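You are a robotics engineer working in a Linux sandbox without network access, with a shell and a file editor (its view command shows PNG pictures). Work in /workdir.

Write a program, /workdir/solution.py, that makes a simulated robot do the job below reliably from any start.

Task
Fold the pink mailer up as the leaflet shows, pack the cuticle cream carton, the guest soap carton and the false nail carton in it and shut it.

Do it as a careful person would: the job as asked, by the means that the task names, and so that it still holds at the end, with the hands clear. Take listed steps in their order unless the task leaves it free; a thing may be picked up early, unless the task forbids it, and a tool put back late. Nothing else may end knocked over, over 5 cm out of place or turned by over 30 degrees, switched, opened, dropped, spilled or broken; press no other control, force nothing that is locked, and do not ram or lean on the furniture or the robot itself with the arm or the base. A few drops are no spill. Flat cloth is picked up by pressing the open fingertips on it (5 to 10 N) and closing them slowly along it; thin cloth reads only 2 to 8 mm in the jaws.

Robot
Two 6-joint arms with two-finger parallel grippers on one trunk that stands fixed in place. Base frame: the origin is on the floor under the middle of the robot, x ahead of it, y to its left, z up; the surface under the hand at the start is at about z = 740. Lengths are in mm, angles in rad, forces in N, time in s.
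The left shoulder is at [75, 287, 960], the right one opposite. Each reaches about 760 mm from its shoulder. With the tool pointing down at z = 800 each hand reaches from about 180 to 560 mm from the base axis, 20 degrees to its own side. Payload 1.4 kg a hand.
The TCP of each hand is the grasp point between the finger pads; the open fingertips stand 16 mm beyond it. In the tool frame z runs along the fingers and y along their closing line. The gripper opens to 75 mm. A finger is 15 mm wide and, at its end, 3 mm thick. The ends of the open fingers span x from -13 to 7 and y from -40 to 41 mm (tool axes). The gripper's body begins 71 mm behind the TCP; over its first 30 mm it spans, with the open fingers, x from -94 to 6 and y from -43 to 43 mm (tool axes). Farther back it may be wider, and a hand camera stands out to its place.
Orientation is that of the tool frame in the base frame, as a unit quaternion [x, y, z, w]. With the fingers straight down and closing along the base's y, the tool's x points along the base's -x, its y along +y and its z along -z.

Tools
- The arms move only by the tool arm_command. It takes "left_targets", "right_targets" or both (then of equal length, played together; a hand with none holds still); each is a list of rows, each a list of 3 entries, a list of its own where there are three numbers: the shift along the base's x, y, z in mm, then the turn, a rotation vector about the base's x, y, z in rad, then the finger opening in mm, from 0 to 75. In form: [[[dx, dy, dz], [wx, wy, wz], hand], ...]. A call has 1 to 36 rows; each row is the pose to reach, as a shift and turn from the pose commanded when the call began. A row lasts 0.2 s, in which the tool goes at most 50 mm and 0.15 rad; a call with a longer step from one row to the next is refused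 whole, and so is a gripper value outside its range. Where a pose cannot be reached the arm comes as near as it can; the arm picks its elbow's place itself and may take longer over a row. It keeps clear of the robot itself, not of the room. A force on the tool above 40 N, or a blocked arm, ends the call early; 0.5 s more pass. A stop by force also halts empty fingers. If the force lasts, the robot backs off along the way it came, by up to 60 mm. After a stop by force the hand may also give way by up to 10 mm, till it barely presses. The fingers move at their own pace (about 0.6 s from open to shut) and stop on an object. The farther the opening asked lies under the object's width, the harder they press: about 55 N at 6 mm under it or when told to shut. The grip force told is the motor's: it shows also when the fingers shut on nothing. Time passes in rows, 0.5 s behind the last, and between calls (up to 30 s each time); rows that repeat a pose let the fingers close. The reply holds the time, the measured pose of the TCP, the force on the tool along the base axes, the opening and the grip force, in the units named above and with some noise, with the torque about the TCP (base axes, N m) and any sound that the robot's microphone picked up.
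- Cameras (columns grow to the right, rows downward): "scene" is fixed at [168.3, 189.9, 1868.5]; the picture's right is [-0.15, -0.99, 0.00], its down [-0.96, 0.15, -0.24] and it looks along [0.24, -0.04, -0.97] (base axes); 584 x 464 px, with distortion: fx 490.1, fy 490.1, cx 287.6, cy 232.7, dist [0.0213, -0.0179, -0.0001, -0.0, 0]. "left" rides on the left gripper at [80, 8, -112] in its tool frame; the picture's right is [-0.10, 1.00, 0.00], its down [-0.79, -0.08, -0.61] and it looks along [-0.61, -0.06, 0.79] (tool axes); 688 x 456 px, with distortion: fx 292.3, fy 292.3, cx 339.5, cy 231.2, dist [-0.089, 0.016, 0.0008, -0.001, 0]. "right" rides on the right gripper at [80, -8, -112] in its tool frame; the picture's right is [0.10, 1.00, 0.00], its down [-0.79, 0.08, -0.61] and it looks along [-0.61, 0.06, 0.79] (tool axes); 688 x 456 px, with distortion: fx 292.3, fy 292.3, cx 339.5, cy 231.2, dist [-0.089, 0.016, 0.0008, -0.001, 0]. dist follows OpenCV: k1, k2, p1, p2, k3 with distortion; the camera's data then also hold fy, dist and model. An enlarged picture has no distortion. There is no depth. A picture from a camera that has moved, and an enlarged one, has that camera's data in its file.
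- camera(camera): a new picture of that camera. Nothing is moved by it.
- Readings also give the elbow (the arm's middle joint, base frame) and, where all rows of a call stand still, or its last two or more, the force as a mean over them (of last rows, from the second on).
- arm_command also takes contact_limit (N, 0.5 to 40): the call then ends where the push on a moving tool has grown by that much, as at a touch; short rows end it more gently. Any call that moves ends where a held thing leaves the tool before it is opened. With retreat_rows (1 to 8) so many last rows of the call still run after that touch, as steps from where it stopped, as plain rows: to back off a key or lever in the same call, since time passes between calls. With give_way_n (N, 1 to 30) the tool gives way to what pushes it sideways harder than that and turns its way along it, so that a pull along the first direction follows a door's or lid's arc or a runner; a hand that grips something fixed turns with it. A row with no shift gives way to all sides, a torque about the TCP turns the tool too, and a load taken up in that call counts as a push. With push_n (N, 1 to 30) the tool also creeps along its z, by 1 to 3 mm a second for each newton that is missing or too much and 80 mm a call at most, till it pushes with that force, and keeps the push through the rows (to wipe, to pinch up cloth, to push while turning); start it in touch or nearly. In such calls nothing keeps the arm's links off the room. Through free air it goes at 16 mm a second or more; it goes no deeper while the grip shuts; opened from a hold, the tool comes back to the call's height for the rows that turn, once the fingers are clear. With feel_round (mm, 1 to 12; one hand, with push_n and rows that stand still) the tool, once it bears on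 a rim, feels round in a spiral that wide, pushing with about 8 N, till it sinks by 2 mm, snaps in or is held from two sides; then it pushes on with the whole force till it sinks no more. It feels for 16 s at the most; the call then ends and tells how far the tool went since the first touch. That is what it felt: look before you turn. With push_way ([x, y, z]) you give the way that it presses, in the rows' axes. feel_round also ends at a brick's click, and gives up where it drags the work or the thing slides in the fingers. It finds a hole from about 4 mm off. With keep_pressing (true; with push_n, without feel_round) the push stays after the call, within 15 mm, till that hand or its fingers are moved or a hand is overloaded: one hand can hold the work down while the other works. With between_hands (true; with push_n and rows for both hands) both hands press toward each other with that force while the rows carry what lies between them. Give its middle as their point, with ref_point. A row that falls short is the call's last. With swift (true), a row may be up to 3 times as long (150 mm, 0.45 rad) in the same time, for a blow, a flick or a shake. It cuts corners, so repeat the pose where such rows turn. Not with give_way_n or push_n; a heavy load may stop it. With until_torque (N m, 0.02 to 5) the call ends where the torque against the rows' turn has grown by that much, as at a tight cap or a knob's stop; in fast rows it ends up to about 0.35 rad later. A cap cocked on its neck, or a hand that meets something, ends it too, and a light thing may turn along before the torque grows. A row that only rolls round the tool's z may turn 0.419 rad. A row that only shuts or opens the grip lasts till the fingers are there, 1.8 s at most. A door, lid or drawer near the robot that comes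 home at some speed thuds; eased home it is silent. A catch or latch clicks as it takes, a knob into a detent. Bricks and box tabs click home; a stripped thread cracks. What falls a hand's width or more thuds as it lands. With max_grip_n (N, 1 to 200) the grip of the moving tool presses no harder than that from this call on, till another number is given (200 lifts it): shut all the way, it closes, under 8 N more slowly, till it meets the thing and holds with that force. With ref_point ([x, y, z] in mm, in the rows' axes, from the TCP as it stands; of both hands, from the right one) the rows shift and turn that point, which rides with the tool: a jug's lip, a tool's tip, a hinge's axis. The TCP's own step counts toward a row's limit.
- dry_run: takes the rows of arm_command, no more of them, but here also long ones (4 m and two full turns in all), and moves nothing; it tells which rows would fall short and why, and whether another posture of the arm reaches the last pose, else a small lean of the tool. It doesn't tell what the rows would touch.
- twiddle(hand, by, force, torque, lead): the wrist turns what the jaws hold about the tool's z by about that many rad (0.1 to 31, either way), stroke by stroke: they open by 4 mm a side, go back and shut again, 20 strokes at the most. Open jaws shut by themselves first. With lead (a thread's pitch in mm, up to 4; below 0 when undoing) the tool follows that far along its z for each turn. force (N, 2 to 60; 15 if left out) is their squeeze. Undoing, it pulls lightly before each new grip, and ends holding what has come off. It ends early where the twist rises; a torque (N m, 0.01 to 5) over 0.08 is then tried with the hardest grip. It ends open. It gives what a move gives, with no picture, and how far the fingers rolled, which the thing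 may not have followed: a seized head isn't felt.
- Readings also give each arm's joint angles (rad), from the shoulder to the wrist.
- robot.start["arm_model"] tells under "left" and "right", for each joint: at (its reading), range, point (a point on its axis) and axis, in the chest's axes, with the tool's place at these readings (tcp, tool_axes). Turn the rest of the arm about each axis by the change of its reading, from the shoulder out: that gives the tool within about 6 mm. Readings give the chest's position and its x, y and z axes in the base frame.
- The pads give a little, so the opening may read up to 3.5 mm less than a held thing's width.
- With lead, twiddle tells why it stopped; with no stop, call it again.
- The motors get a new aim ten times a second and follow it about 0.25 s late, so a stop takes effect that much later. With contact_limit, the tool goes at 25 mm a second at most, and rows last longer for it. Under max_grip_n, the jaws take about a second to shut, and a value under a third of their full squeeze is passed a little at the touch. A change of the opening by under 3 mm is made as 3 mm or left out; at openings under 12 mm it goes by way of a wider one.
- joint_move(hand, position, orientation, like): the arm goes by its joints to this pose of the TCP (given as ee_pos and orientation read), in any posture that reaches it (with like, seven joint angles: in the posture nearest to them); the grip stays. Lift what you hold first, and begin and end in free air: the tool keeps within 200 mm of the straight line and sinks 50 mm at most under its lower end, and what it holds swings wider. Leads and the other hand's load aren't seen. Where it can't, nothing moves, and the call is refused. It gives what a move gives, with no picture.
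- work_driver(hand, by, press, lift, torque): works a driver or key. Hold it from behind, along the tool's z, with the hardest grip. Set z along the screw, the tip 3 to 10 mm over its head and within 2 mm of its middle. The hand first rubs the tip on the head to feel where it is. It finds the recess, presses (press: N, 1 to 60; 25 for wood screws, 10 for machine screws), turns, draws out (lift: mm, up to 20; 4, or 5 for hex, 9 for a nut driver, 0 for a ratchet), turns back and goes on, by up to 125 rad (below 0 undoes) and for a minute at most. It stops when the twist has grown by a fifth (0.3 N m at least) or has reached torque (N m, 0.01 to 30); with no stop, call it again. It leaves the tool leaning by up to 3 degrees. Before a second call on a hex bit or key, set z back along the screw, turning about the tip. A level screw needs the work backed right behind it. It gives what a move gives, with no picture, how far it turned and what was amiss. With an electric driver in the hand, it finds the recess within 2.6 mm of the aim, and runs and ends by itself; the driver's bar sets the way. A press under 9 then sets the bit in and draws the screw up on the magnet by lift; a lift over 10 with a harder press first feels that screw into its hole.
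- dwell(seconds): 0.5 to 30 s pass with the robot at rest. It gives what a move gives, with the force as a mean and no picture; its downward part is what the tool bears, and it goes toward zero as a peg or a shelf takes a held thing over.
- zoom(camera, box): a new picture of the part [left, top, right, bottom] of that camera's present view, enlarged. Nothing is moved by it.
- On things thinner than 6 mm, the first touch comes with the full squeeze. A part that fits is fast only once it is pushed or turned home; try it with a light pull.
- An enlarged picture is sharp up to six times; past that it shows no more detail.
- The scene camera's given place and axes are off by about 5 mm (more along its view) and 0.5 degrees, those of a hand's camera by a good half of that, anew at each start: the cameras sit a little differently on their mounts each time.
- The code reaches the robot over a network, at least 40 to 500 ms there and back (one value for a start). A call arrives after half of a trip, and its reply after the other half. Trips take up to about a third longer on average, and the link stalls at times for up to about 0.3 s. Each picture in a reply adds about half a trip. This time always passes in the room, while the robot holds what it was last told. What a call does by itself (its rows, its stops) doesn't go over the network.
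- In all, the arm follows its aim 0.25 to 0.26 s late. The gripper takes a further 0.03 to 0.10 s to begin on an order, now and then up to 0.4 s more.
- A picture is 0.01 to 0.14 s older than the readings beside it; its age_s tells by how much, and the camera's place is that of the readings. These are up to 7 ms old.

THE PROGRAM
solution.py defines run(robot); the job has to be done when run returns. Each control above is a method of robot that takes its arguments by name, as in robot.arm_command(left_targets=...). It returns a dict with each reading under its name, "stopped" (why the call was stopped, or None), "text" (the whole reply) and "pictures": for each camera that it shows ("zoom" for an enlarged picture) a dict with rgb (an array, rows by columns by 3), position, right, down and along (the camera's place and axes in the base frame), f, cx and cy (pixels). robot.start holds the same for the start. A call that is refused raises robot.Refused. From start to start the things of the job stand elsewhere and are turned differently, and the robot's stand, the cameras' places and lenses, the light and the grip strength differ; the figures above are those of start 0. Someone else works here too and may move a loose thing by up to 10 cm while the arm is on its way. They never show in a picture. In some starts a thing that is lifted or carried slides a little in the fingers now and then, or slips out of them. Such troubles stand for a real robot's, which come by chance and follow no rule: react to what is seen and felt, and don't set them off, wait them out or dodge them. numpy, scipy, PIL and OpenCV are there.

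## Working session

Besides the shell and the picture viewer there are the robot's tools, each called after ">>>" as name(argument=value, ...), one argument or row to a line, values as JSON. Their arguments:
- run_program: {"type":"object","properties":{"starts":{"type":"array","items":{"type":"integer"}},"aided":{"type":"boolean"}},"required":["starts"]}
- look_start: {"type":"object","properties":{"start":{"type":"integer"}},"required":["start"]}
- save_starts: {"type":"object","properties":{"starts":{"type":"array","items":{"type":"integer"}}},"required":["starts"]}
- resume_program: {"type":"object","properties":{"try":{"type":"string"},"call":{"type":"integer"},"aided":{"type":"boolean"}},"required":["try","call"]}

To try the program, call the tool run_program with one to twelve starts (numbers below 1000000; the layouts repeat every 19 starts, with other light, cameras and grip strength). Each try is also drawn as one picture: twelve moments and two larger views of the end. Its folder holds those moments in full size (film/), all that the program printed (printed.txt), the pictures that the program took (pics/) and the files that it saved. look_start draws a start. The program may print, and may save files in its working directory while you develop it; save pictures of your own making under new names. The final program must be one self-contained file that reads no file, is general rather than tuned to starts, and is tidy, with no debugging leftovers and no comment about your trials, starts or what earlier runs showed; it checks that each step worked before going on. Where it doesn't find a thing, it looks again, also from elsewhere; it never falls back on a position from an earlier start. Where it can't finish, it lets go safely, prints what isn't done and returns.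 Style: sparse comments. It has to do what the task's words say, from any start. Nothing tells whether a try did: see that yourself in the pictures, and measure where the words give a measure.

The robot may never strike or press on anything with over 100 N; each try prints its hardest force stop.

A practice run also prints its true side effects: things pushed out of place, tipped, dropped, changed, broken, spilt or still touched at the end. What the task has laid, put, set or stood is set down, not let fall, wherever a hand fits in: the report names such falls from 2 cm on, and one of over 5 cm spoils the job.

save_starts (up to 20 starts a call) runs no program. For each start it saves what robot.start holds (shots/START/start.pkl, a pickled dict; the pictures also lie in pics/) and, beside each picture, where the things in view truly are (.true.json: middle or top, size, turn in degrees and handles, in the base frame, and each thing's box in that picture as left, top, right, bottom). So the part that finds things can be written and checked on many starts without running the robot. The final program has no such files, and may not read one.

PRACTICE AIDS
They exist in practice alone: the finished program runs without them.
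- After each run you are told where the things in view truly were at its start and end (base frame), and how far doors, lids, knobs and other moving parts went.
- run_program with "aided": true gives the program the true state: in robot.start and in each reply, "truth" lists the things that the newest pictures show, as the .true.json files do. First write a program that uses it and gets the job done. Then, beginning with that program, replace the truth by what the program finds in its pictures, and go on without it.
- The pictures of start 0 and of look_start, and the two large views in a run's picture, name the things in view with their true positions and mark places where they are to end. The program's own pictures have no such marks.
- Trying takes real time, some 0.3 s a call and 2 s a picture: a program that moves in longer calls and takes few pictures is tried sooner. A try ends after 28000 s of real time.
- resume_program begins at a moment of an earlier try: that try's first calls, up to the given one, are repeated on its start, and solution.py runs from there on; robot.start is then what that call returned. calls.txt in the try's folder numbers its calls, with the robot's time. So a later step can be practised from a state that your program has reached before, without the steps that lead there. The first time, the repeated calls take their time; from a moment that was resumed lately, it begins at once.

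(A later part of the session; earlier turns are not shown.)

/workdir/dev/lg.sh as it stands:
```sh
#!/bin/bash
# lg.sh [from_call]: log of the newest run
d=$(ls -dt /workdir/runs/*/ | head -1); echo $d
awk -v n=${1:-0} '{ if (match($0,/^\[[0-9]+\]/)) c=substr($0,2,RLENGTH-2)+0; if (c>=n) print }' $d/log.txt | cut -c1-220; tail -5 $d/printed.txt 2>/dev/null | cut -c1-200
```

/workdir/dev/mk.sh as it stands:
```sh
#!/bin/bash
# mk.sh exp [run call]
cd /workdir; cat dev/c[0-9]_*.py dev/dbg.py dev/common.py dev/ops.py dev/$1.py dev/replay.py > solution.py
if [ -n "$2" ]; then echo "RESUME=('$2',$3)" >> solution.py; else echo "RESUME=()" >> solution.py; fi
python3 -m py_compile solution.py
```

```bash
cd /workdir; cat dev/c2_blank.py dev/c3_world.py
```

```text
def _blank():
    """The panels as they lie flat: x runs toward the lid, y to the left."""
    def mirrored(half):
        return half + [(x, -y) for x, y in half[::-1]]

    out = [('floor', None, None, None, mirrored([(-51.5, 88.3), (51.5, 88.3)]), ()),
           ('front', 'floor', (-51.5, 0), (0, 1), mirrored([(-113.6, 85), (-51.5, 85)]), (3,)),
           ('back', 'floor', (51.5, 0), (0, -1), mirrored([(51.5, 85), (114.7, 85)]), ()),
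           ('lid', 'back', (114.7, 0), (0, -1), mirrored([(114.7, 77), (214.2, 77)]), ()),
           ('flap', 'lid', (214.2, 0), (0, -1),
            mirrored([(214.2, 71.8), (250, 71.8), (257, 70), (263, 66), (268, 59), (270.5, 50)]),
            range(11))]
    ear = [(54.5, 85), (53.5, 127.5), (57.5, 131), (96, 131), (110.4, 105.7), (112, 85)]
    wing = [(117.5, 77), (119.5, 86), (123.5, 95), (132, 107.5), (144, 119), (159.5, 130),
            (187.5, 130), (207.5, 77)]
    for s, side in ((1, 'L'), (-1, 'R')):
        for name, parent, hinge, outline, free in (
                ('fear', 'front', 85, [(-x, y) for x, y in ear], range(5)),
                ('bear', 'back', 85, ear, range(5)),
                ('wing', 'lid', 77, wing, range(7)),
                ('outer', 'floor', 88.3, [(-52.5, 88.3), (-52.5, 151.4), (52.5, 151.4), (52.5, 88.3)], (0, 2)),
                ('top', 'outer' + side, 151.4, [(-48.6, 151.4), (-48.6, 158), (48.6, 158), (48.6, 151.4)], (0, 2)),
                ('inner', 'top' + side, 158, [(-48.5, 158), (-45.3, 218.4), (45.3, 218.4), (48.5, 158)], range(3))):
            out.append((name + side, parent, (0, s * hinge), (s, 0), [(x, s * y) for x, y in outline], free))
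    return out


class Blank:
    """The mailer as stiff panels on hinges."""

    def __init__(self):
        panels = _blank()
        self.names = [p[0] for p in panels]
        self.index = {n: i for i, n in enumerate(self.names)}
        self.parent = [self.index.get(p[1]) for p in panels]
        self.pivot = np.array([[*(p[2] or (0, 0)), 0] for p in panels], float)
        self.axis = np.array([[*(p[3] or (0, 0)), 0] for p in panels], float)
        self.outline = [np.array(p[4], float) for p in panels]
        self.chain = np.zeros((len(panels), len(panels)), bool)
        self.borders = []
        points = []
        for i, poly in enumerate(self.outline):
            j = i
            while j:
                self.chain[i, j] = True
                j = self.parent[j]
            step = np.roll(poly, -1, 0) - poly
            normal = step[:, ::-1] * (1, -1) / np.linalg.norm(step, axis=1)[:, None]
            normal *= np.sign(((poly - poly.mean(0)) * normal).sum(1))[:, None]
            self.borders.append((normal, (poly * normal).sum(1)))
            for k in panels[i][5]:
                n = max(1, round(np.linalg.norm(step[k]) / 5))
                for t in (np.arange(n) + 0.5) / n:
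                    p = poly[k] + t * step[k]
                    notch = self.names[i] == 'front' and abs(p[1]) < 15
                    tab = self.names[i].startswith('inner') and abs(p[0]) < 12
                    if not notch and not tab:
                        points.append((i, *p, 0, *normal[k], 0))
        for s in (1, -1):
            for x in (-6, 0, 6):
                points += [(0, x, s * 78.7, 0, 0, s, 0), (0, x, s * 84, 0, 0, -s, 0)]
            points += [(0, 10.5, s * 81.3, 0, -1, 0, 0), (0, -10.5, s * 81.3, 0, 1, 0, 0)]
        points = np.array(points, float)
        self.owner, self.points, self.outward = points[:, 0].astype(int), points[:, 1:4], points[:, 4:]

    def frames(self, place, angles):
        """Rotation and shift of each panel from flat coordinates to the base frame."""
        turns = Rot.from_rotvec(self.axis * np.radians(angles)[:, None]).as_matrix()
        R = np.empty_like(turns)
        t = np.empty((len(turns), 3))
        R[0], t[0] = rz(place[2]), (place[0], place[1], TABLE + BOARD / 2)
        for i, j in enumerate(self.parent[1:], 1):
            R[i] = R[j] @ turns[i]
            t[i] = t[j] + (R[j] - R[i]) @ self.pivot[i]
        return R, t

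    def hits(self, R, t, eye, points, grow=0.0):
        """For each panel and point, the share of the way from eye to point where the sight line crosses it."""
        out = np.full((len(R), len(points)), np.inf)
        for i, (normal, offset) in enumerate(self.borders):
            e, d = (eye - t[i]) @ R[i], (points - eye) @ R[i]
            k = -e[2] / np.where(abs(d[:, 2]) < 1e-9, 1e-9, d[:, 2])
            inside = ((e[:2] + k[:, None] * d[:, :2]) @ normal.T - offset).max(1) < grow
            out[i] = np.where(inside & (k > 0), k, np.inf)
        return out


BLANK = Blank()


class View:
    """A picture with its camera; R holds the picture's right, down and along as columns."""

    def __init__(self, picture):
        self.rgb = np.asarray(picture['rgb'], np.float32)
        self.p = np.array(picture['position'], float)
        self.R = Rot.from_matrix(np.array([picture[k] for k in ('right', 'down', 'along')], float).T).as_matrix()
        self.f = np.array([picture['f'], picture.get('fy', picture['f'])], float)
        self.c = np.array([picture['cx'], picture['cy']], float)
        self.dist = np.array(picture.get('dist', np.zeros(5)), float)
        self.size = np.array(self.rgb.shape[1::-1])
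        light = self.rgb.sum(2)
        bright = light > np.percentile(light, 40)
        tint = self.rgb[bright] / light[bright, None]
        grey = np.median(tint[tint[:, 0] - tint[:, 1] <= np.percentile(tint[:, 0] - tint[:, 1], 30)], axis=0)
        self.rgb = self.rgb / (3 * grey).astype(np.float32)
        self.light = self.rgb.mean(2)
        self.white = np.percentile(self.light, 85)
        self.red = self.rgb[..., 0] - self.rgb[..., 1]

    def project(self, points, p=None, R=None):
        q = (points - (self.p if p is None else p)) @ (self.R if R is None else R)
        x = q[..., :2] / np.maximum(q[..., 2:], 1e-3)
        r2 = np.minimum((x ** 2).sum(-1, keepdims=True), 3.0)
        k1, k2, p1, p2, k3 = self.dist
        uv = x * (1 + r2 * (k1 + r2 * (k2 + r2 * k3)) + 2 * (x @ (p2, p1))[..., None]) + r2 * (p2, p1)
        return np.clip(uv * self.f + self.c, -5000, 5000)

    def inside(self, uv, border=2):
        return ((uv > border) & (uv < self.size - 1 - border)).all(-1)

    @staticmethod
    def sample(image, uv):
        uv = uv.astype(np.float32)
        return cv2.remap(image, uv[..., 0], uv[..., 1], cv2.INTER_LINEAR, borderMode=cv2.BORDER_REPLICATE)

    def rim(self, R, t):
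        """The visible points of the cut edges, with their outward directions in the picture."""
        own = BLANK.owner
        points = np.einsum('nij,nj->ni', R[own], BLANK.points) + t[own]
        outward, normal = np.einsum('nij,nj->ni', R[own], BLANK.outward), R[own, :, 2]
        sight = self.p - points
        reach = np.linalg.norm(sight, axis=1)
        facing = (sight * normal).sum(1) / reach
        points = points + normal * (np.sign(facing) * BOARD / 2)[:, None]
        uv = self.project(points)
        along = self.project(points + np.cross(normal, outward)) - uv
        across = along[:, ::-1] * (1, -1) / (np.linalg.norm(along, axis=1)[:, None] + 1e-9)
        across *= np.sign(((self.project(points + outward) - uv) * across).sum(1))[:, None]
        k = BLANK.hits(R, t, self.p, points - outward, 1.0)
        k[own, np.arange(len(own))] = np.inf
        seen = ((1 - k.min(0)) * reach < 1.0) & (abs(facing) > 0.12) & self.inside(uv, 3)
        seen &= (-sight @ self.R[:, 2] > 0.5 * reach) & (points[:, 2] > TABLE + 0.5)
        return own[seen], points[seen], uv[seen], across[seen]

    def edges(self, uv, across, span):
        """How far outward the nearest step from pink to not pink lies; nan where there is none."""
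        s = np.arange(-span - 2, span + 2.01, 0.5)
        line = uv[:, None] + across[:, None] * s[:, None]
        side = across[:, None, ::-1] * (1, -1)
        red = sum(self.sample(self.red, line + d * side) for d in (-1.5, 0, 1.5)) / 3
        light = self.sample(self.light, line)
        fall = red[:, 2:-6] + red[:, 1:-7] - red[:, 6:-2] - red[:, 7:-1]
        inner, outer = red[:, :-8] / (light[:, :-8] + 5), red[:, 8:] / (light[:, 8:] + 5)
        peak = (fall >= np.roll(fall, 1, 1)) & (fall > np.roll(fall, -1, 1))
        peak &= (inner > 0.2) & (fall > 0.5 * red[:, :-8]) & (outer < 0.8 * inner)
        peak &= (light[:, 8:] > 0.5 * light[:, :-8]) & (light[:, :-8] > 0.25 * self.white) & self.inside(line[:, 4:-4])
        peak[:, [0, -1]] = False
        s = s[4:-4]
        j = np.where(peak, abs(s), np.inf).argmin(1).clip(1, len(s) - 2)
        n = np.arange(len(j))
        a, b, c = fall[n, j - 1], fall[n, j], fall[n, j + 1]
        return np.where(peak[n, j], s[j] + 0.25 * (a - c) / np.minimum(a - 2 * b + c, -1e-6), np.nan)


class World:
    """What is known of the mailer and of the cameras' errors, as one Gaussian estimate."""

    def __init__(self, arms):
        self.arms = arms
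        n = len(Arm.SPREAD)
        self.slots = {'place': slice(0, 3), 'angles': slice(3, 20), 'scene': slice(20, 26),
                      'left': slice(26, 26 + n), 'right': slice(26 + n, 26 + 2 * n)}
        self.x = np.zeros(26 + 2 * n)
        self.C = np.diag(np.r_[[1e3] * 3, [0] * 17, np.radians([0.5] * 3), [6] * 3, Arm.SPREAD, Arm.SPREAD] ** 2)
        self.place, self.angles = self.x[self.slots['place']], self.x[self.slots['angles']]
        for arm in (arms.left, arms.right):
            arm.error = self.x[self.slots[arm.name]]

    def frames(self):
        return BLANK.frames(self.place, self.angles)

    def point(self, x, y, z=0.0):
        """From the mailer's axes, z above the table, to the base frame."""
        return vec(*self.place[:2], TABLE) + rz(self.place[2]) @ (x, y, z)

    def on(self, panel, x, y, z=0.0, **angles):
        """A point of a panel, given as it lies flat, with some hinges at other angles."""
        bent = self.angles.copy()
        for name, angle in angles.items():
            bent[BLANK.index[name]] = angle
        R, t = BLANK.frames(self.place, bent)
        return R[BLANK.index[panel]] @ (x, y, z) + t[BLANK.index[panel]]

    def hand(self, facing=0.0, ahead=0.0, left=0.0):
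        return hand(self.place[2] + facing, ahead, left)

    def along(self, x, y, z=0.0):
        return rz(self.place[2]) @ (x, y, z)

    def expect(self, spread, **angles):
        for name, angle in angles.items():
            self.angles[BLANK.index[name]] = angle
        self.doubt(**dict.fromkeys(angles, spread))

    def doubt(self, mm=0.0, **angles):
        """Forgets what a push may have changed."""
        self.C[range(3), range(3)] += vec(mm, mm, mm / 2) ** 2
        for name, spread in angles.items():
            i = 3 + BLANK.index[name]
            self.C[i, i] += spread ** 2

    def view(self, camera, box=None):
        reply = self.arms.call('zoom', camera=camera, box=box) if box else self.arms.call('camera', camera=camera)
        view = View(reply['pictures']['zoom' if box else camera])
        view.camera, view.told = camera, (view.p, view.R)
        self.aim(view)
        return view

    def aim(self, view, jitter=np.zeros(6)):
        """Puts the view's camera where it truly is; gives the twists of the errors behind that."""
        twists = np.zeros((len(self.x) + 6, 6))
        slot = self.slots[view.camera]
        if view.camera == 'scene':
            p, R = view.told[0] + self.x[slot][3:], rv(self.x[slot][:3]) @ view.told[1]
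            about = p
        else:
            arm = getattr(self.arms, view.camera)
            p, R = arm.eye(*view.told)
            twists[slot], about = arm.twists(p, R), arm.p
        twists[-6:] = np.block([[np.eye(3), np.cross(about, np.eye(3))], [np.zeros((3, 3)), np.eye(3)]])
        if view.camera == 'scene':
            twists[slot] = twists[-6:]
        view.p, view.R = about + rv(jitter[:3]) @ (p - about) + jitter[3:], rv(jitter[:3]) @ R
        return twists

    def slopes(self, view, twists, R, t, own, points, across):
        """How far each edge point moves across its edge in the picture for each unknown."""
        uv = view.project(points)
        pull = np.stack([((view.project(points + step) - uv) * across).sum(1) for step in np.eye(3)], 1)
        wrench = np.c_[np.cross(points, pull), pull]
        J = -wrench @ twists.T
        axes = np.radians(np.r_[[UP], np.einsum('nij,nj->ni', R, BLANK.axis)])
        pivots = np.r_[t[:1], np.einsum('nij,nj->ni', R, BLANK.pivot) + t]
        J[:, :2] = pull[:, :2]
        J[:, 2:20] = wrench @ np.c_[axes, np.cross(pivots, axes)].T
        J[:, 3:20] *= BLANK.chain[own]
        return J

    def fit(self, view):
        """Moves the estimate onto the edges seen; gives the share of the predicted edges that were found."""
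        n = len(self.x)
        noise = np.r_[np.radians([0.12] * 3), [0.5] * 3] * (0.1 if view.camera == 'scene' else 1)
        prior, C0 = np.r_[self.x, np.zeros(6)], np.diag(np.r_[np.zeros(n), noise ** 2])
        C0[:n, :n] = self.C
        x, C = prior, C0
        for shrink in (1, 0.7, 0.45, 0.3, 0.2, 0.1, 0, 0):
            twists = self.aim(view, x[n:])
            R, t = self.frames()
            own, points, uv, across = view.rim(R, t)
            if len(own) < 12:
                break
            J = self.slopes(view, twists, R, t, own, points, across)
            reach = np.clip(3 * shrink * np.sqrt((J @ C0 * J).sum(1)), 3, 40)
            miss = view.edges(uv, across, reach.max())
            found = abs(miss) < reach
            J, miss, scale = J[found], miss[found], reach[found] / 5
            target, left = miss + J @ (x - prior), miss
            for _ in range(4):
                weight = 1 / (1 + (left / scale) ** 2) / (1.5 * scale) ** 2
                C = np.linalg.solve(np.eye(n + 6) + C0 @ (J.T * weight) @ J, C0)
                step = C @ (J.T @ (weight * target))
                left = target - J @ step
            x = prior + step
            self.x[:] = x[:n]
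        else:
            share = (abs(left) < 1.2).sum() / len(own)
            self.last = (share, len(own), np.median(abs(left)) if len(left) else 9, x[n:])
            if share > 0.3:
                self.C = (C + C.T)[:n, :n] / 2
                self.aim(view, x[n:])
                return share
        self.x[:] = prior[:n]
        self.aim(view)
        return 0.0

    def find_flat(self):
        """Looks for the flat blank anywhere on the table."""
        view, cell = self.view('scene'), 4.0
        x, y = np.meshgrid(np.arange(-200, 1100, cell), np.arange(-700, 1000, cell))
        uv = view.project(np.stack([x, y, np.full_like(x, TABLE)], -1))
        red, light = view.sample(view.red, uv), view.sample(view.light, uv)
        pink = ((red > 0.2 * light) & (light > 0.4 * view.white) & view.inside(uv)).astype(np.float32)
        best = (0, None)
        for yaw in range(-180, 180, 3):
            shape = np.zeros((161, 161), np.float32)
            for poly in BLANK.outline:
                cv2.fillPoly(shape, [np.int32(poly @ rz(yaw)[:2, :2].T / cell + 80.5)], 1)
            shape = 2 * shape - cv2.dilate(shape, np.ones((11, 11)))
            _, score, _, (i, j) = cv2.minMaxLoc(cv2.matchTemplate(pink, shape, cv2.TM_CCORR))
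            best = max(best, (score / (shape > 0).sum(), (x[j + 80, i + 80], y[j + 80, i + 80], yaw)))
        if best[0] < 0.4:
            return 0.0
        self.place[:] = best[1]
        self.C[:3], self.C[:, :3] = 0, 0
        self.doubt(15)
        return self.fit(view)
```

```bash
cd /workdir; cat dev/dbg.py dev/common.py dev/ops.py dev/e14.py
```

```text
import pickle, time
np.set_printoptions(precision=1, suppress=True, linewidth=200)
TRUTH = {}
PICS = []


def truth_of(reply):
    fresh = []
    for t in reply.get('truth') or []:
        if 'top' not in t:
            n = t['name'].replace('pink mailer ', '')
            TRUTH[n] = t
            fresh.append(n)
    return fresh


SHORT = {'front wall': 'front', 'back wall': 'back', 'lid': 'lid', 'tuck flap': 'flap'}
for _s, _S in (('left', 'L'), ('right', 'R')):
    SHORT.update({_s + ' front ear': 'fear' + _S, _s + ' back ear': 'bear' + _S, _s + ' lid wing': 'wing' + _S,
                  _s + ' outer wall': 'outer' + _S, _s + ' wall top': 'top' + _S, _s + ' inner wall': 'inner' + _S})


def snap(w, cam, name, box=None):
    r = w.arms.call('zoom', camera=cam, box=box) if box else w.arms.call('camera', camera=cam)
    p = r['pictures']['zoom' if box else cam]
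    fresh = truth_of(r)
    if name:
        cv2.imwrite(name + '.png', np.ascontiguousarray(p['rgb'][:, :, ::-1]))
    if cam == 'scene' and not box:
        w.scene = View(p)
    return fresh


def zoomat(w, P, rad, name=None):
    if not hasattr(w, 'scene'):
        snap(w, 'scene', None)
    u, v = w.scene.project(np.array(P, float))
    k = w.scene.f[0] * rad / np.linalg.norm(P - w.scene.p)
    return snap(w, 'scene', name, [int(max(0, u - k * 1.26)), int(max(0, v - k)), int(min(584, u + k * 1.26)), int(min(464, v + k))])


def angles(fresh):
    m = TRUTH.get('pink mailer', {})
    return f"{m.get('centre')} yaw {m.get('yaw', 0) + 90} tilt {m.get('tilt')} | " + ' '.join(
        SHORT.get(n, n) + '=%.1f' % TRUTH[n]['now'] for n in sorted(fresh) if abs(TRUTH[n].get('now', 0)) >= 0.5)


def show(w, tag, *arms):
    for a in arms:
        n = a.now()
        loc = (n.tip - w.point(0, 0)) @ rz(w.place[2])
        print(tag, a.name[0], 'tip', loc, 'err', (n.tip - a.goal.tip) @ rz(w.place[2]), 'F', a.felt @ rz(w.place[2]), 'g', a.opening)


PARK = {'left': Pose((230, 600, 930), hand(60), 75), 'right': Pose((290, -420, 930), hand(-25), 75)}
def peek(w, arm, pose):
    w.arms.swing({arm: pose}); w.arms.move({arm: [pose]})
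    s = w.fit(w.view(arm.name))
    if s < 0.45: print('peek', arm.name, 'share %.2f n %d mad %.2f' % w.last[:3])
    arm.goal = arm.now(); arm.let_rest()
def cal_left(w):
    c = w.point(0, 0)
    for d, h in (((30, 0, 200), (0, 0, 0)), ((30, 30, 110), (-50, 10, 0)), ((20, 0, 100), (40, 10, 0)), ((60, 0, 90), (0, 25, -25)), ((30, -60, 80), (-20, 10, 30)),
                 ((-30, 0, 70), (-80, 0, 20)), ((0, 60, 70), (70, 0, -20)), ((80, 0, 70), (-10, 20, 0))):
        peek(w, w.arms.left, Pose(c + d, hand(*h), 0))
def cal_right(w):
    c = w.point(0, 0); R = w.arms.right
    for d, h in (((20, -150, 150), (60, 15, 0)), ((20, -90, 100), (30, 20, 25)), ((0, -80, 100), (100, 28, -20)), ((20, -20, 90), (70, 42, 0)), ((0, -120, 70), (0, 5, 30)), ((20, -60, 80), (135, 15, -38))):
        p = Pose(c + d, hand(*h), 0)
        if R.reaches(p): peek(w, R, p)
        else: print('no reach', d, h)
def unit(v): return v / np.linalg.norm(v)
def go(w, arm, pose, high=0):
    A = w.arms
    if high:
        A.move({arm: [arm.leaned(arm.goal.but(tip=(*arm.goal.tip[:2], max(arm.goal.tip[2], TABLE + high))))]})
        A.swing({arm: arm.leaned(pose.but(tip=(*pose.tip[:2], max(pose.tip[2], TABLE + high))))}); A.move({arm: [pose]})
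    else: A.swing({arm: pose})
def overview(w):
    L = w.arms.left
    go(w, L, Pose(w.point(20, 0, 170), hand(0), 75)); old = w.place.copy(); w.find_flat(); s = w.fit(w.view('left')); print('   flat at', '%.2f' % s, w.place)
    L.goal = L.now()
def shift(w, to):
    A, L = w.arms, w.arms.left
    d = np.r_[np.subtract(to, w.place[:2]), 0]
    on = Pose(w.point(0, 0, BOARD), hand(0), 0)
    go(w, L, on.but(UP * 40)); A.press(L, on, 7); start = L.now().tip
    pull = L.goal.force + unit(d) * 3.5
    A.move({L: [L.goal.but(force=pull), L.goal.but(tip=start + d, force=pull)]}, 10); A.insist(L, unit(d))
    A.release(L, UP * 50)
def turn(w, by):
    A, L = w.arms, w.arms.left
    s = np.sign(by); c = w.point(50, -70); p = w.point(s * (46 + 6), 200); R = w.hand(by * -0.5)
    n = w.along(-s, 0)
    on = Pose(p - n * 10, R, 0)
    go(w, L, on.but(UP * 40)); h = A.press(L, on, 3)
    path = [L.goal.but(tip=c + rz(a) @ (p - c) + UP * h, R=rz(a) @ R, force=rz(a) @ n * 2.5 - UP * 2.5) for a in np.linspace(0, by, 8)]
    A.move({L: path}, 8); show(w, 'turned', L)
    A.release(L, UP * 50 - rz(by) @ n * 8)
def tell(w, name=None, rad=230):
    f = zoomat(w, w.point(30, 0, 40), rad, name)
    print('   TRUE', angles(f))
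def see(w, arm, name=None):
    r = w.arms.call('camera', camera=arm); f = truth_of(r)
    if name: cv2.imwrite(name + '.png', np.ascontiguousarray(r['pictures'][arm]['rgb'][:, :, ::-1]))
    print('   TRUE', angles(f))
def prepare(robot, site=(380, 260, -20)):
    A = Arms(robot); w = World(A); L, R = A.left, A.right
    A.swing({L: PARK['left'], R: PARK['right']})
    w.find_flat(); cal_left(w)
    for _ in range(3):
        if abs(w.place[2] - site[2]) > 2: turn(w, site[2] - w.place[2]); overview(w)
    for _ in range(3):
        if np.linalg.norm(w.place[:2] - site[:2]) > 6: shift(w, site[:2]); overview(w)
    go(w, L, PARK['left']); cal_right(w)
    print('prepared')
    return A, w, L, R
class Arc:
    """The circle that a panel's edge follows about a level hinge."""
    def __init__(self, w, hinge, out, radius, moment):
        self.pivot, self.out, self.radius, self.moment = w.point(*hinge, BOARD / 2), w.along(*out), radius, moment
    def way(self, angle):
        return self.out * np.cos(np.radians(angle)) + UP * np.sin(np.radians(angle))
    def at(self, angle):
        return self.pivot + self.radius * self.way(angle)
    def push(self, angle, share, inward=0.0):
        return self.way(angle + 90) * self.moment / self.radius * np.clip(share, 0, 1) - self.way(angle) * inward
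    def hand(self, side, lean, roll=0):
        """Closing along the arc's plane, finger `side` outermost, the tips swung inward by lean."""
        return hand(bearing(self.out) - 90 * side, roll, -side * lean)
def rest(top): return max(0, 0.55 * (top - 10))
def hold(w, arm, x, y, R, newtons=16):
    A = w.arms
    if arm.goal.force[2] < -1: A.release(arm, UP * 45)
    pose = Pose(w.point(x, y, BOARD), R, 0).resting()
    go(w, arm, pose.but(UP * 45)); return A.press(arm, pose, newtons)
def pry(w, arm, arc, side, top, push, lean=10, grip=30):
    A = w.arms
    on = Pose(arc.at(0) + arc.out * 5 - UP * BOARD / 2, arc.hand(side, lean), grip, side).resting()
    go(w, arm, on.but(UP * 40)); A.press(arm, on)
    lift = UP * (arm.now().tip[2] - arc.pivot[2])
    def pose(a, share, n=push): return on.but(tip=arc.at(a) + lift, force=arc.push(a, share, n))
    A.move({arm: [pose(0, 0, max(8, push)).but(force=-arc.out * max(8, push) - UP * 3)] * 3})
    first = np.degrees(vec(0, 1, 2.5, 5, 9) / arc.radius)
    A.move({arm: [pose(a, a / 14) for a in [*first, *np.linspace(first[-1], top, 8)[1:]]]}, 8)
    show(w, 'pried', arm); tell(w)
    back = [pose(top + (rest(top) - top) * s, 1 - s) for s in np.linspace(0, 1, 5)]
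    A.move({arm: back + [pose(rest(top), 0, 0).but(arc.way(rest(top)) * 6)]}, 12)
    A.release(arm, arc.way(rest(top)) * 8 + UP * 25); tell(w)
def sweep(w, arm, arc, side, start, top, leans, depth=20, grip=40, end=None):
    A = w.arms
    def pose(a, share):
        lean = np.interp(a, *leans)
        tip = arc.at(a) - depth * arc.way(max(90 - lean, a)) - arc.way(a + 90) * BOARD / 2
        return Pose(tip, arc.hand(side, lean), grip, side, arc.push(a, share, np.interp(a, (30, 70), (0.8, 0)) * arc.moment / arc.radius))
    p0 = pose(start, 0).but(arc.out * 8, force=(0, 0, 0))
    go(w, arm, arm.leaned(p0.but(UP * 50))); A.move({arm: [p0]}); A.settle(arm)
    A.move({arm: [pose(start, 0)] + [pose(a, (a - start) / 25) for a in np.linspace(start, top, 30)]}, 12)
    show(w, 'swept', arm); tell(w, 'top%d' % arc.radius)
    end = end or rest(top) - 12
    A.move({arm: [pose(a, (a - end) / (top - end)) for a in np.linspace(top, end, 12)]}, 20)
    A.release(arm, arc.out * 10 + UP * 35); tell(w, 'rest%d' % arc.radius)
def true(name): return TRUTH[{v: k for k, v in SHORT.items()}[name]]['now']
def run(robot):
    A, w, L, R = prepare(robot, (385, 255, -15))
    print(hold(w, R, 75, -55, w.hand(80, 40, 0), 18))
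    pry(w, L, Arc(w, (51.5, -55), (-1, 0), 165.1, 350), 1, 52, 7)
    print(hold(w, R, 15, -55, w.hand(80, 35, 0), 20))
    pry(w, L, Arc(w, (-51.5, -55), (-1, 0), 62.1, 350), 1, 60, 12)
```

```bash
cd /workdir; cat dev/replay.py; dev/mk.sh e14; echo ok
```

```text
import pickle as _pk, os as _os
class Replay:
    def __init__(s,robot,src=None,n=0):
        s._r=robot; s.Refused=robot.Refused; s._old=[]; s._n=n; s.count=0; s.start=robot.start
        if src:
            with open(f'/workdir/runs/{src}/replies.pkl','rb') as f:
                s.start=_pk.load(f)
                while len(s._old)<n: s._old.append(_pk.load(f))
        s._f=open('replies.pkl','wb'); _pk.dump(dict(s.start),s._f)
    @property
    def live(s): return s.count>=s._n
    def __getattr__(s,name):
        def call(**kw):
            if s.count<s._n:
                nm,k,r=s._old[s.count]
                assert nm==name,(s.count,nm,name)
            else: r=getattr(s._r,name)(**kw); k=kw
            s.count+=1; _pk.dump((name,k,dict(r)),s._f); s._f.flush()
            return r
        return call
import builtins as _b
_log=open('log.txt','w'); _rp=[None]
def print(*a,**k):
    _b.print(f'[{_rp[0].count}]' if _rp[0] else '',*a,file=_log,flush=True)
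_run=run
def run(robot):
    _rp[0]=Replay(robot,*RESUME)
    _run(_rp[0])
ok
```

>>> run_program(
  starts=[0],
  aided=true,
)

```text
start 0: the program ran to its end; ended at 246 s after 152 calls; force stops 0; side effects: gift is still touched; picture: runs/032_start0/film.png
truly, at the start (base frame, mm): pink mailer middle [381.0, 204.0, 741.0], turned -89.0 degrees; cuticle cream carton middle [433.0, -132.0, 753.0], turned 134.0 degrees; pink mailer top [385.0, 204.0, 743.0], turned -89.0 degrees; guest soap carton middle [389.0, -173.0, 752.0], turned 134.0 degrees; false nail carton middle [344.0, -216.0, 752.0], turned 134.0 degrees; gift tray middle [389.0, -173.0, 746.0], turned 134.0 degrees; pink mailer right front ear middle [301.0, 95.0, 741.0], turned to -0.0 degrees (shut 90.0, open 0.0); pink mailer right inner wall middle [384.0, 15.0, 741.0], turned to -0.0 degrees (shut 90.0, open 0.0); pink mailer front wall middle [299.0, 202.0, 741.0], turned to 0.0 degrees (shut 90.0, open 0.0); pink mailer right outer wall middle [383.0, 84.0, 741.0], turned to -0.0 degrees (shut 90.0, open 0.0); pink mailer right wall top middle [383.0, 49.0, 741.0], turned to -0.0 degrees (shut 90.0, open 0.0); pink mailer right back ear middle [464.0, 97.0, 741.0], turned to 0.0 degrees (shut 90.0, open 0.0); pink mailer left front ear middle [298.0, 310.0, 741.0], turned to -0.0 degrees (shut 90.0, open 0.0); pink mailer back wall middle [464.0, 205.0, 741.0], turned to -0.0 degrees (shut 90.0, open 0.0); pink mailer left outer wall middle [379.0, 324.0, 741.0], turned to -0.0 degrees (shut 90.0, open 0.0); pink mailer left wall top middle [379.0, 358.0, 741.0], turned to -0.0 degrees (shut 90.0, open 0.0)
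truly, at the end (base frame, mm): pink mailer middle [395.0, 250.0, 741.0], turned -106.0 degrees; cuticle cream carton middle [433.0, -132.0, 753.0], turned 134.0 degrees; pink mailer top [399.0, 249.0, 743.0], turned -106.0 degrees; guest soap carton middle [389.0, -173.0, 752.0], turned 134.0 degrees; false nail carton middle [344.0, -216.0, 752.0], turned 134.0 degrees; pink mailer right outer wall middle [361.0, 135.0, 742.0], turned to 0.1 degrees (shut 90.0, open 0.0); pink mailer right back ear middle [443.0, 124.0, 742.0], turned to 0.1 degrees (shut 90.0, open 0.0); pink mailer right wall top middle [351.0, 101.0, 742.0], turned to -0.0 degrees (shut 90.0, open 0.0); pink mailer right front ear middle [286.0, 170.0, 742.0], turned to 0.0 degrees (shut 90.0, open 0.0); pink mailer front wall middle [315.0, 273.0, 742.0], turned to 0.0 degrees (shut 90.0, open 0.0); pink mailer back wall middle [475.0, 227.0, 742.0], turned to 0.0 degrees (shut 90.0, open 0.0); pink mailer right inner wall middle [342.0, 69.0, 742.0], turned to 0.0 degrees (shut 90.0, open 0.0); pink mailer right lid wing middle [524.0, 108.0, 742.0], turned to 0.1 degrees (shut 90.0, open 0.0); pink mailer lid middle [553.0, 204.0, 742.0], turned to -0.0 degrees (shut 90.0, open 0.0); pink mailer left front ear middle [347.0, 376.0, 742.0], turned to 0.0 degrees (shut 90.0, open 0.0); pink mailer left outer wall middle [429.0, 365.0, 742.0], turned to 0.0 degrees (shut 90.0, open 0.0)
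truly, parts that move: pink mailer right front ear turns from 90 (shut) to 0 (open) degrees: -0 at the start, -0 to -0 on the way, 0 at the end; pink mailer right inner wall turns from 90 (shut) to 0 (open) degrees: -0 at the start, -0 to -0 on the way, 0 at the end; pink mailer front wall turns from 90 (shut) to 0 (open) degrees: 0 at the start, 0 to 1 on the way, 0 at the end; pink mailer right outer wall turns from 90 (shut) to 0 (open) degrees: -0 at the start, -0 to 0.5 on the way, 0.1 at the end; pink mailer right wall top turns from 90 (shut) to 0 (open) degrees: -0 at the start, -0 to -0 on the way, -0 at the end; pink mailer right back ear turns from 90 (shut) to 0 (open) degrees: 0 at the start, 0 to 0.1 on the way, 0.1 at the end; pink mailer left front ear turns from 90 (shut) to 0 (open) degrees: -0 at the start, -0 to -0 on the way, 0 at the end; pink mailer back wall turns from 90 (shut) to 0 (open) degrees: -0 at the start, -0 to -0 on the way, 0 at the end
```

View /workdir/start0/pics/000_scene.png

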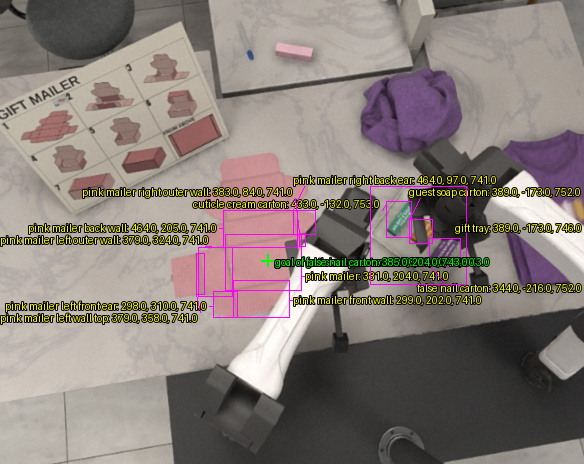

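```bash
cd /workdir; dev/lg.sh; sed -n 105,155p runs/032_start0/calls.txt | cut -c1-160
```

```text
/workdir/runs/032_start0/
[39] turned l tip [ 31.8 213.    2.4] err [ 3.9 -4.8  2.7] F [-3.9 -0.4  3.9] g 0.0
[43]    flat at 0.65 [399.2 215.   -7.5]
[51] turned l tip [ -1.4 208.2   1.3] err [14.6 -2.8  0.9] F [-3.  -1.6  1.3] g 0.0
[55]    flat at 0.70 [419.6 221.1 -18.2]
[63] turned l tip [ 32.1 196.4   1. ] err [-4.8 -3.3  0.3] F [6.1 2.4 0.9] g 0.0
[67]    flat at 0.69 [411.9 217.6 -13.8]
[78]    flat at 0.72 [390.3 247.7 -15.4]
[93]    flat at 0.73 [387.2 251.1 -15.6]
[94] no reach (20, -150, 150) (60, 15, 0)
[109] prepared
[117] -4.763934171269852
[126] pried l tip [-25.6 -50.5 132.8] err [24.5  4.5  3.8] F [-3.4 -0.2 -1.2] g 30.0
[128]    TRUE [386.0, 251.0, 742.0] yaw -16.0 tilt 0 | front=1.0 outerR=0.5
[131]    TRUE [386.0, 251.0, 742.0] yaw -16.0 tilt 0 | front=1.0 outerR=0.5
[139] -3.056819976208544
[148] pried l tip [-50.  -49.1  58.2] err [32.5  5.9  5.4] F [-3.9  0.4 -1.4] g 29.6
[149]    TRUE [395.0, 250.0, 741.0] yaw -16.0 tilt 0 | 
[152]    TRUE [395.0, 250.0, 741.0] yaw -16.0 tilt 0 | 
105 169.5 s arm_command
106 169.8 s camera
107 175.4 s arm_command
108 176.4 s arm_command
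109 176.7 s camera
110 180.1 s arm_command
111 181.1 s arm_command
112 182.2 s arm_command
113 183.5 s arm_command
114 184.7 s arm_command
115 186.5 s arm_command
116 187.5 s arm_command
117 189.1 s arm_command
118 193.1 s arm_command
119 194.1 s arm_command
120 195.2 s arm_command
121 196.4 s arm_command
122 197.6 s arm_command
123 199.4 s arm_command
124 200.4 s arm_command
125 202.2 s arm_command
126 208.4 s arm_command
127 208.7 s camera
128 209.1 s zoom
129 212.4 s arm_command
130 213.8 s arm_command
131 214.1 s zoom
132 216.8 s arm_command
133 218.0 s arm_command
134 219.0 s arm_command
135 220.2 s arm_command
136 221.4 s arm_command
137 222.5 s arm_command
138 224.3 s arm_command
139 226.1 s arm_command
140 227.7 s arm_command
141 228.7 s arm_command
142 229.9 s arm_command
143 231.1 s arm_command
144 232.2 s arm_command
145 234.0 s arm_command
146 235.0 s arm_command
147 237.2 s arm_command
148 240.4 s arm_command
149 240.7 s zoom
150 243.6 s arm_command
151 245.0 s arm_command
152 245.3 s zoom
```

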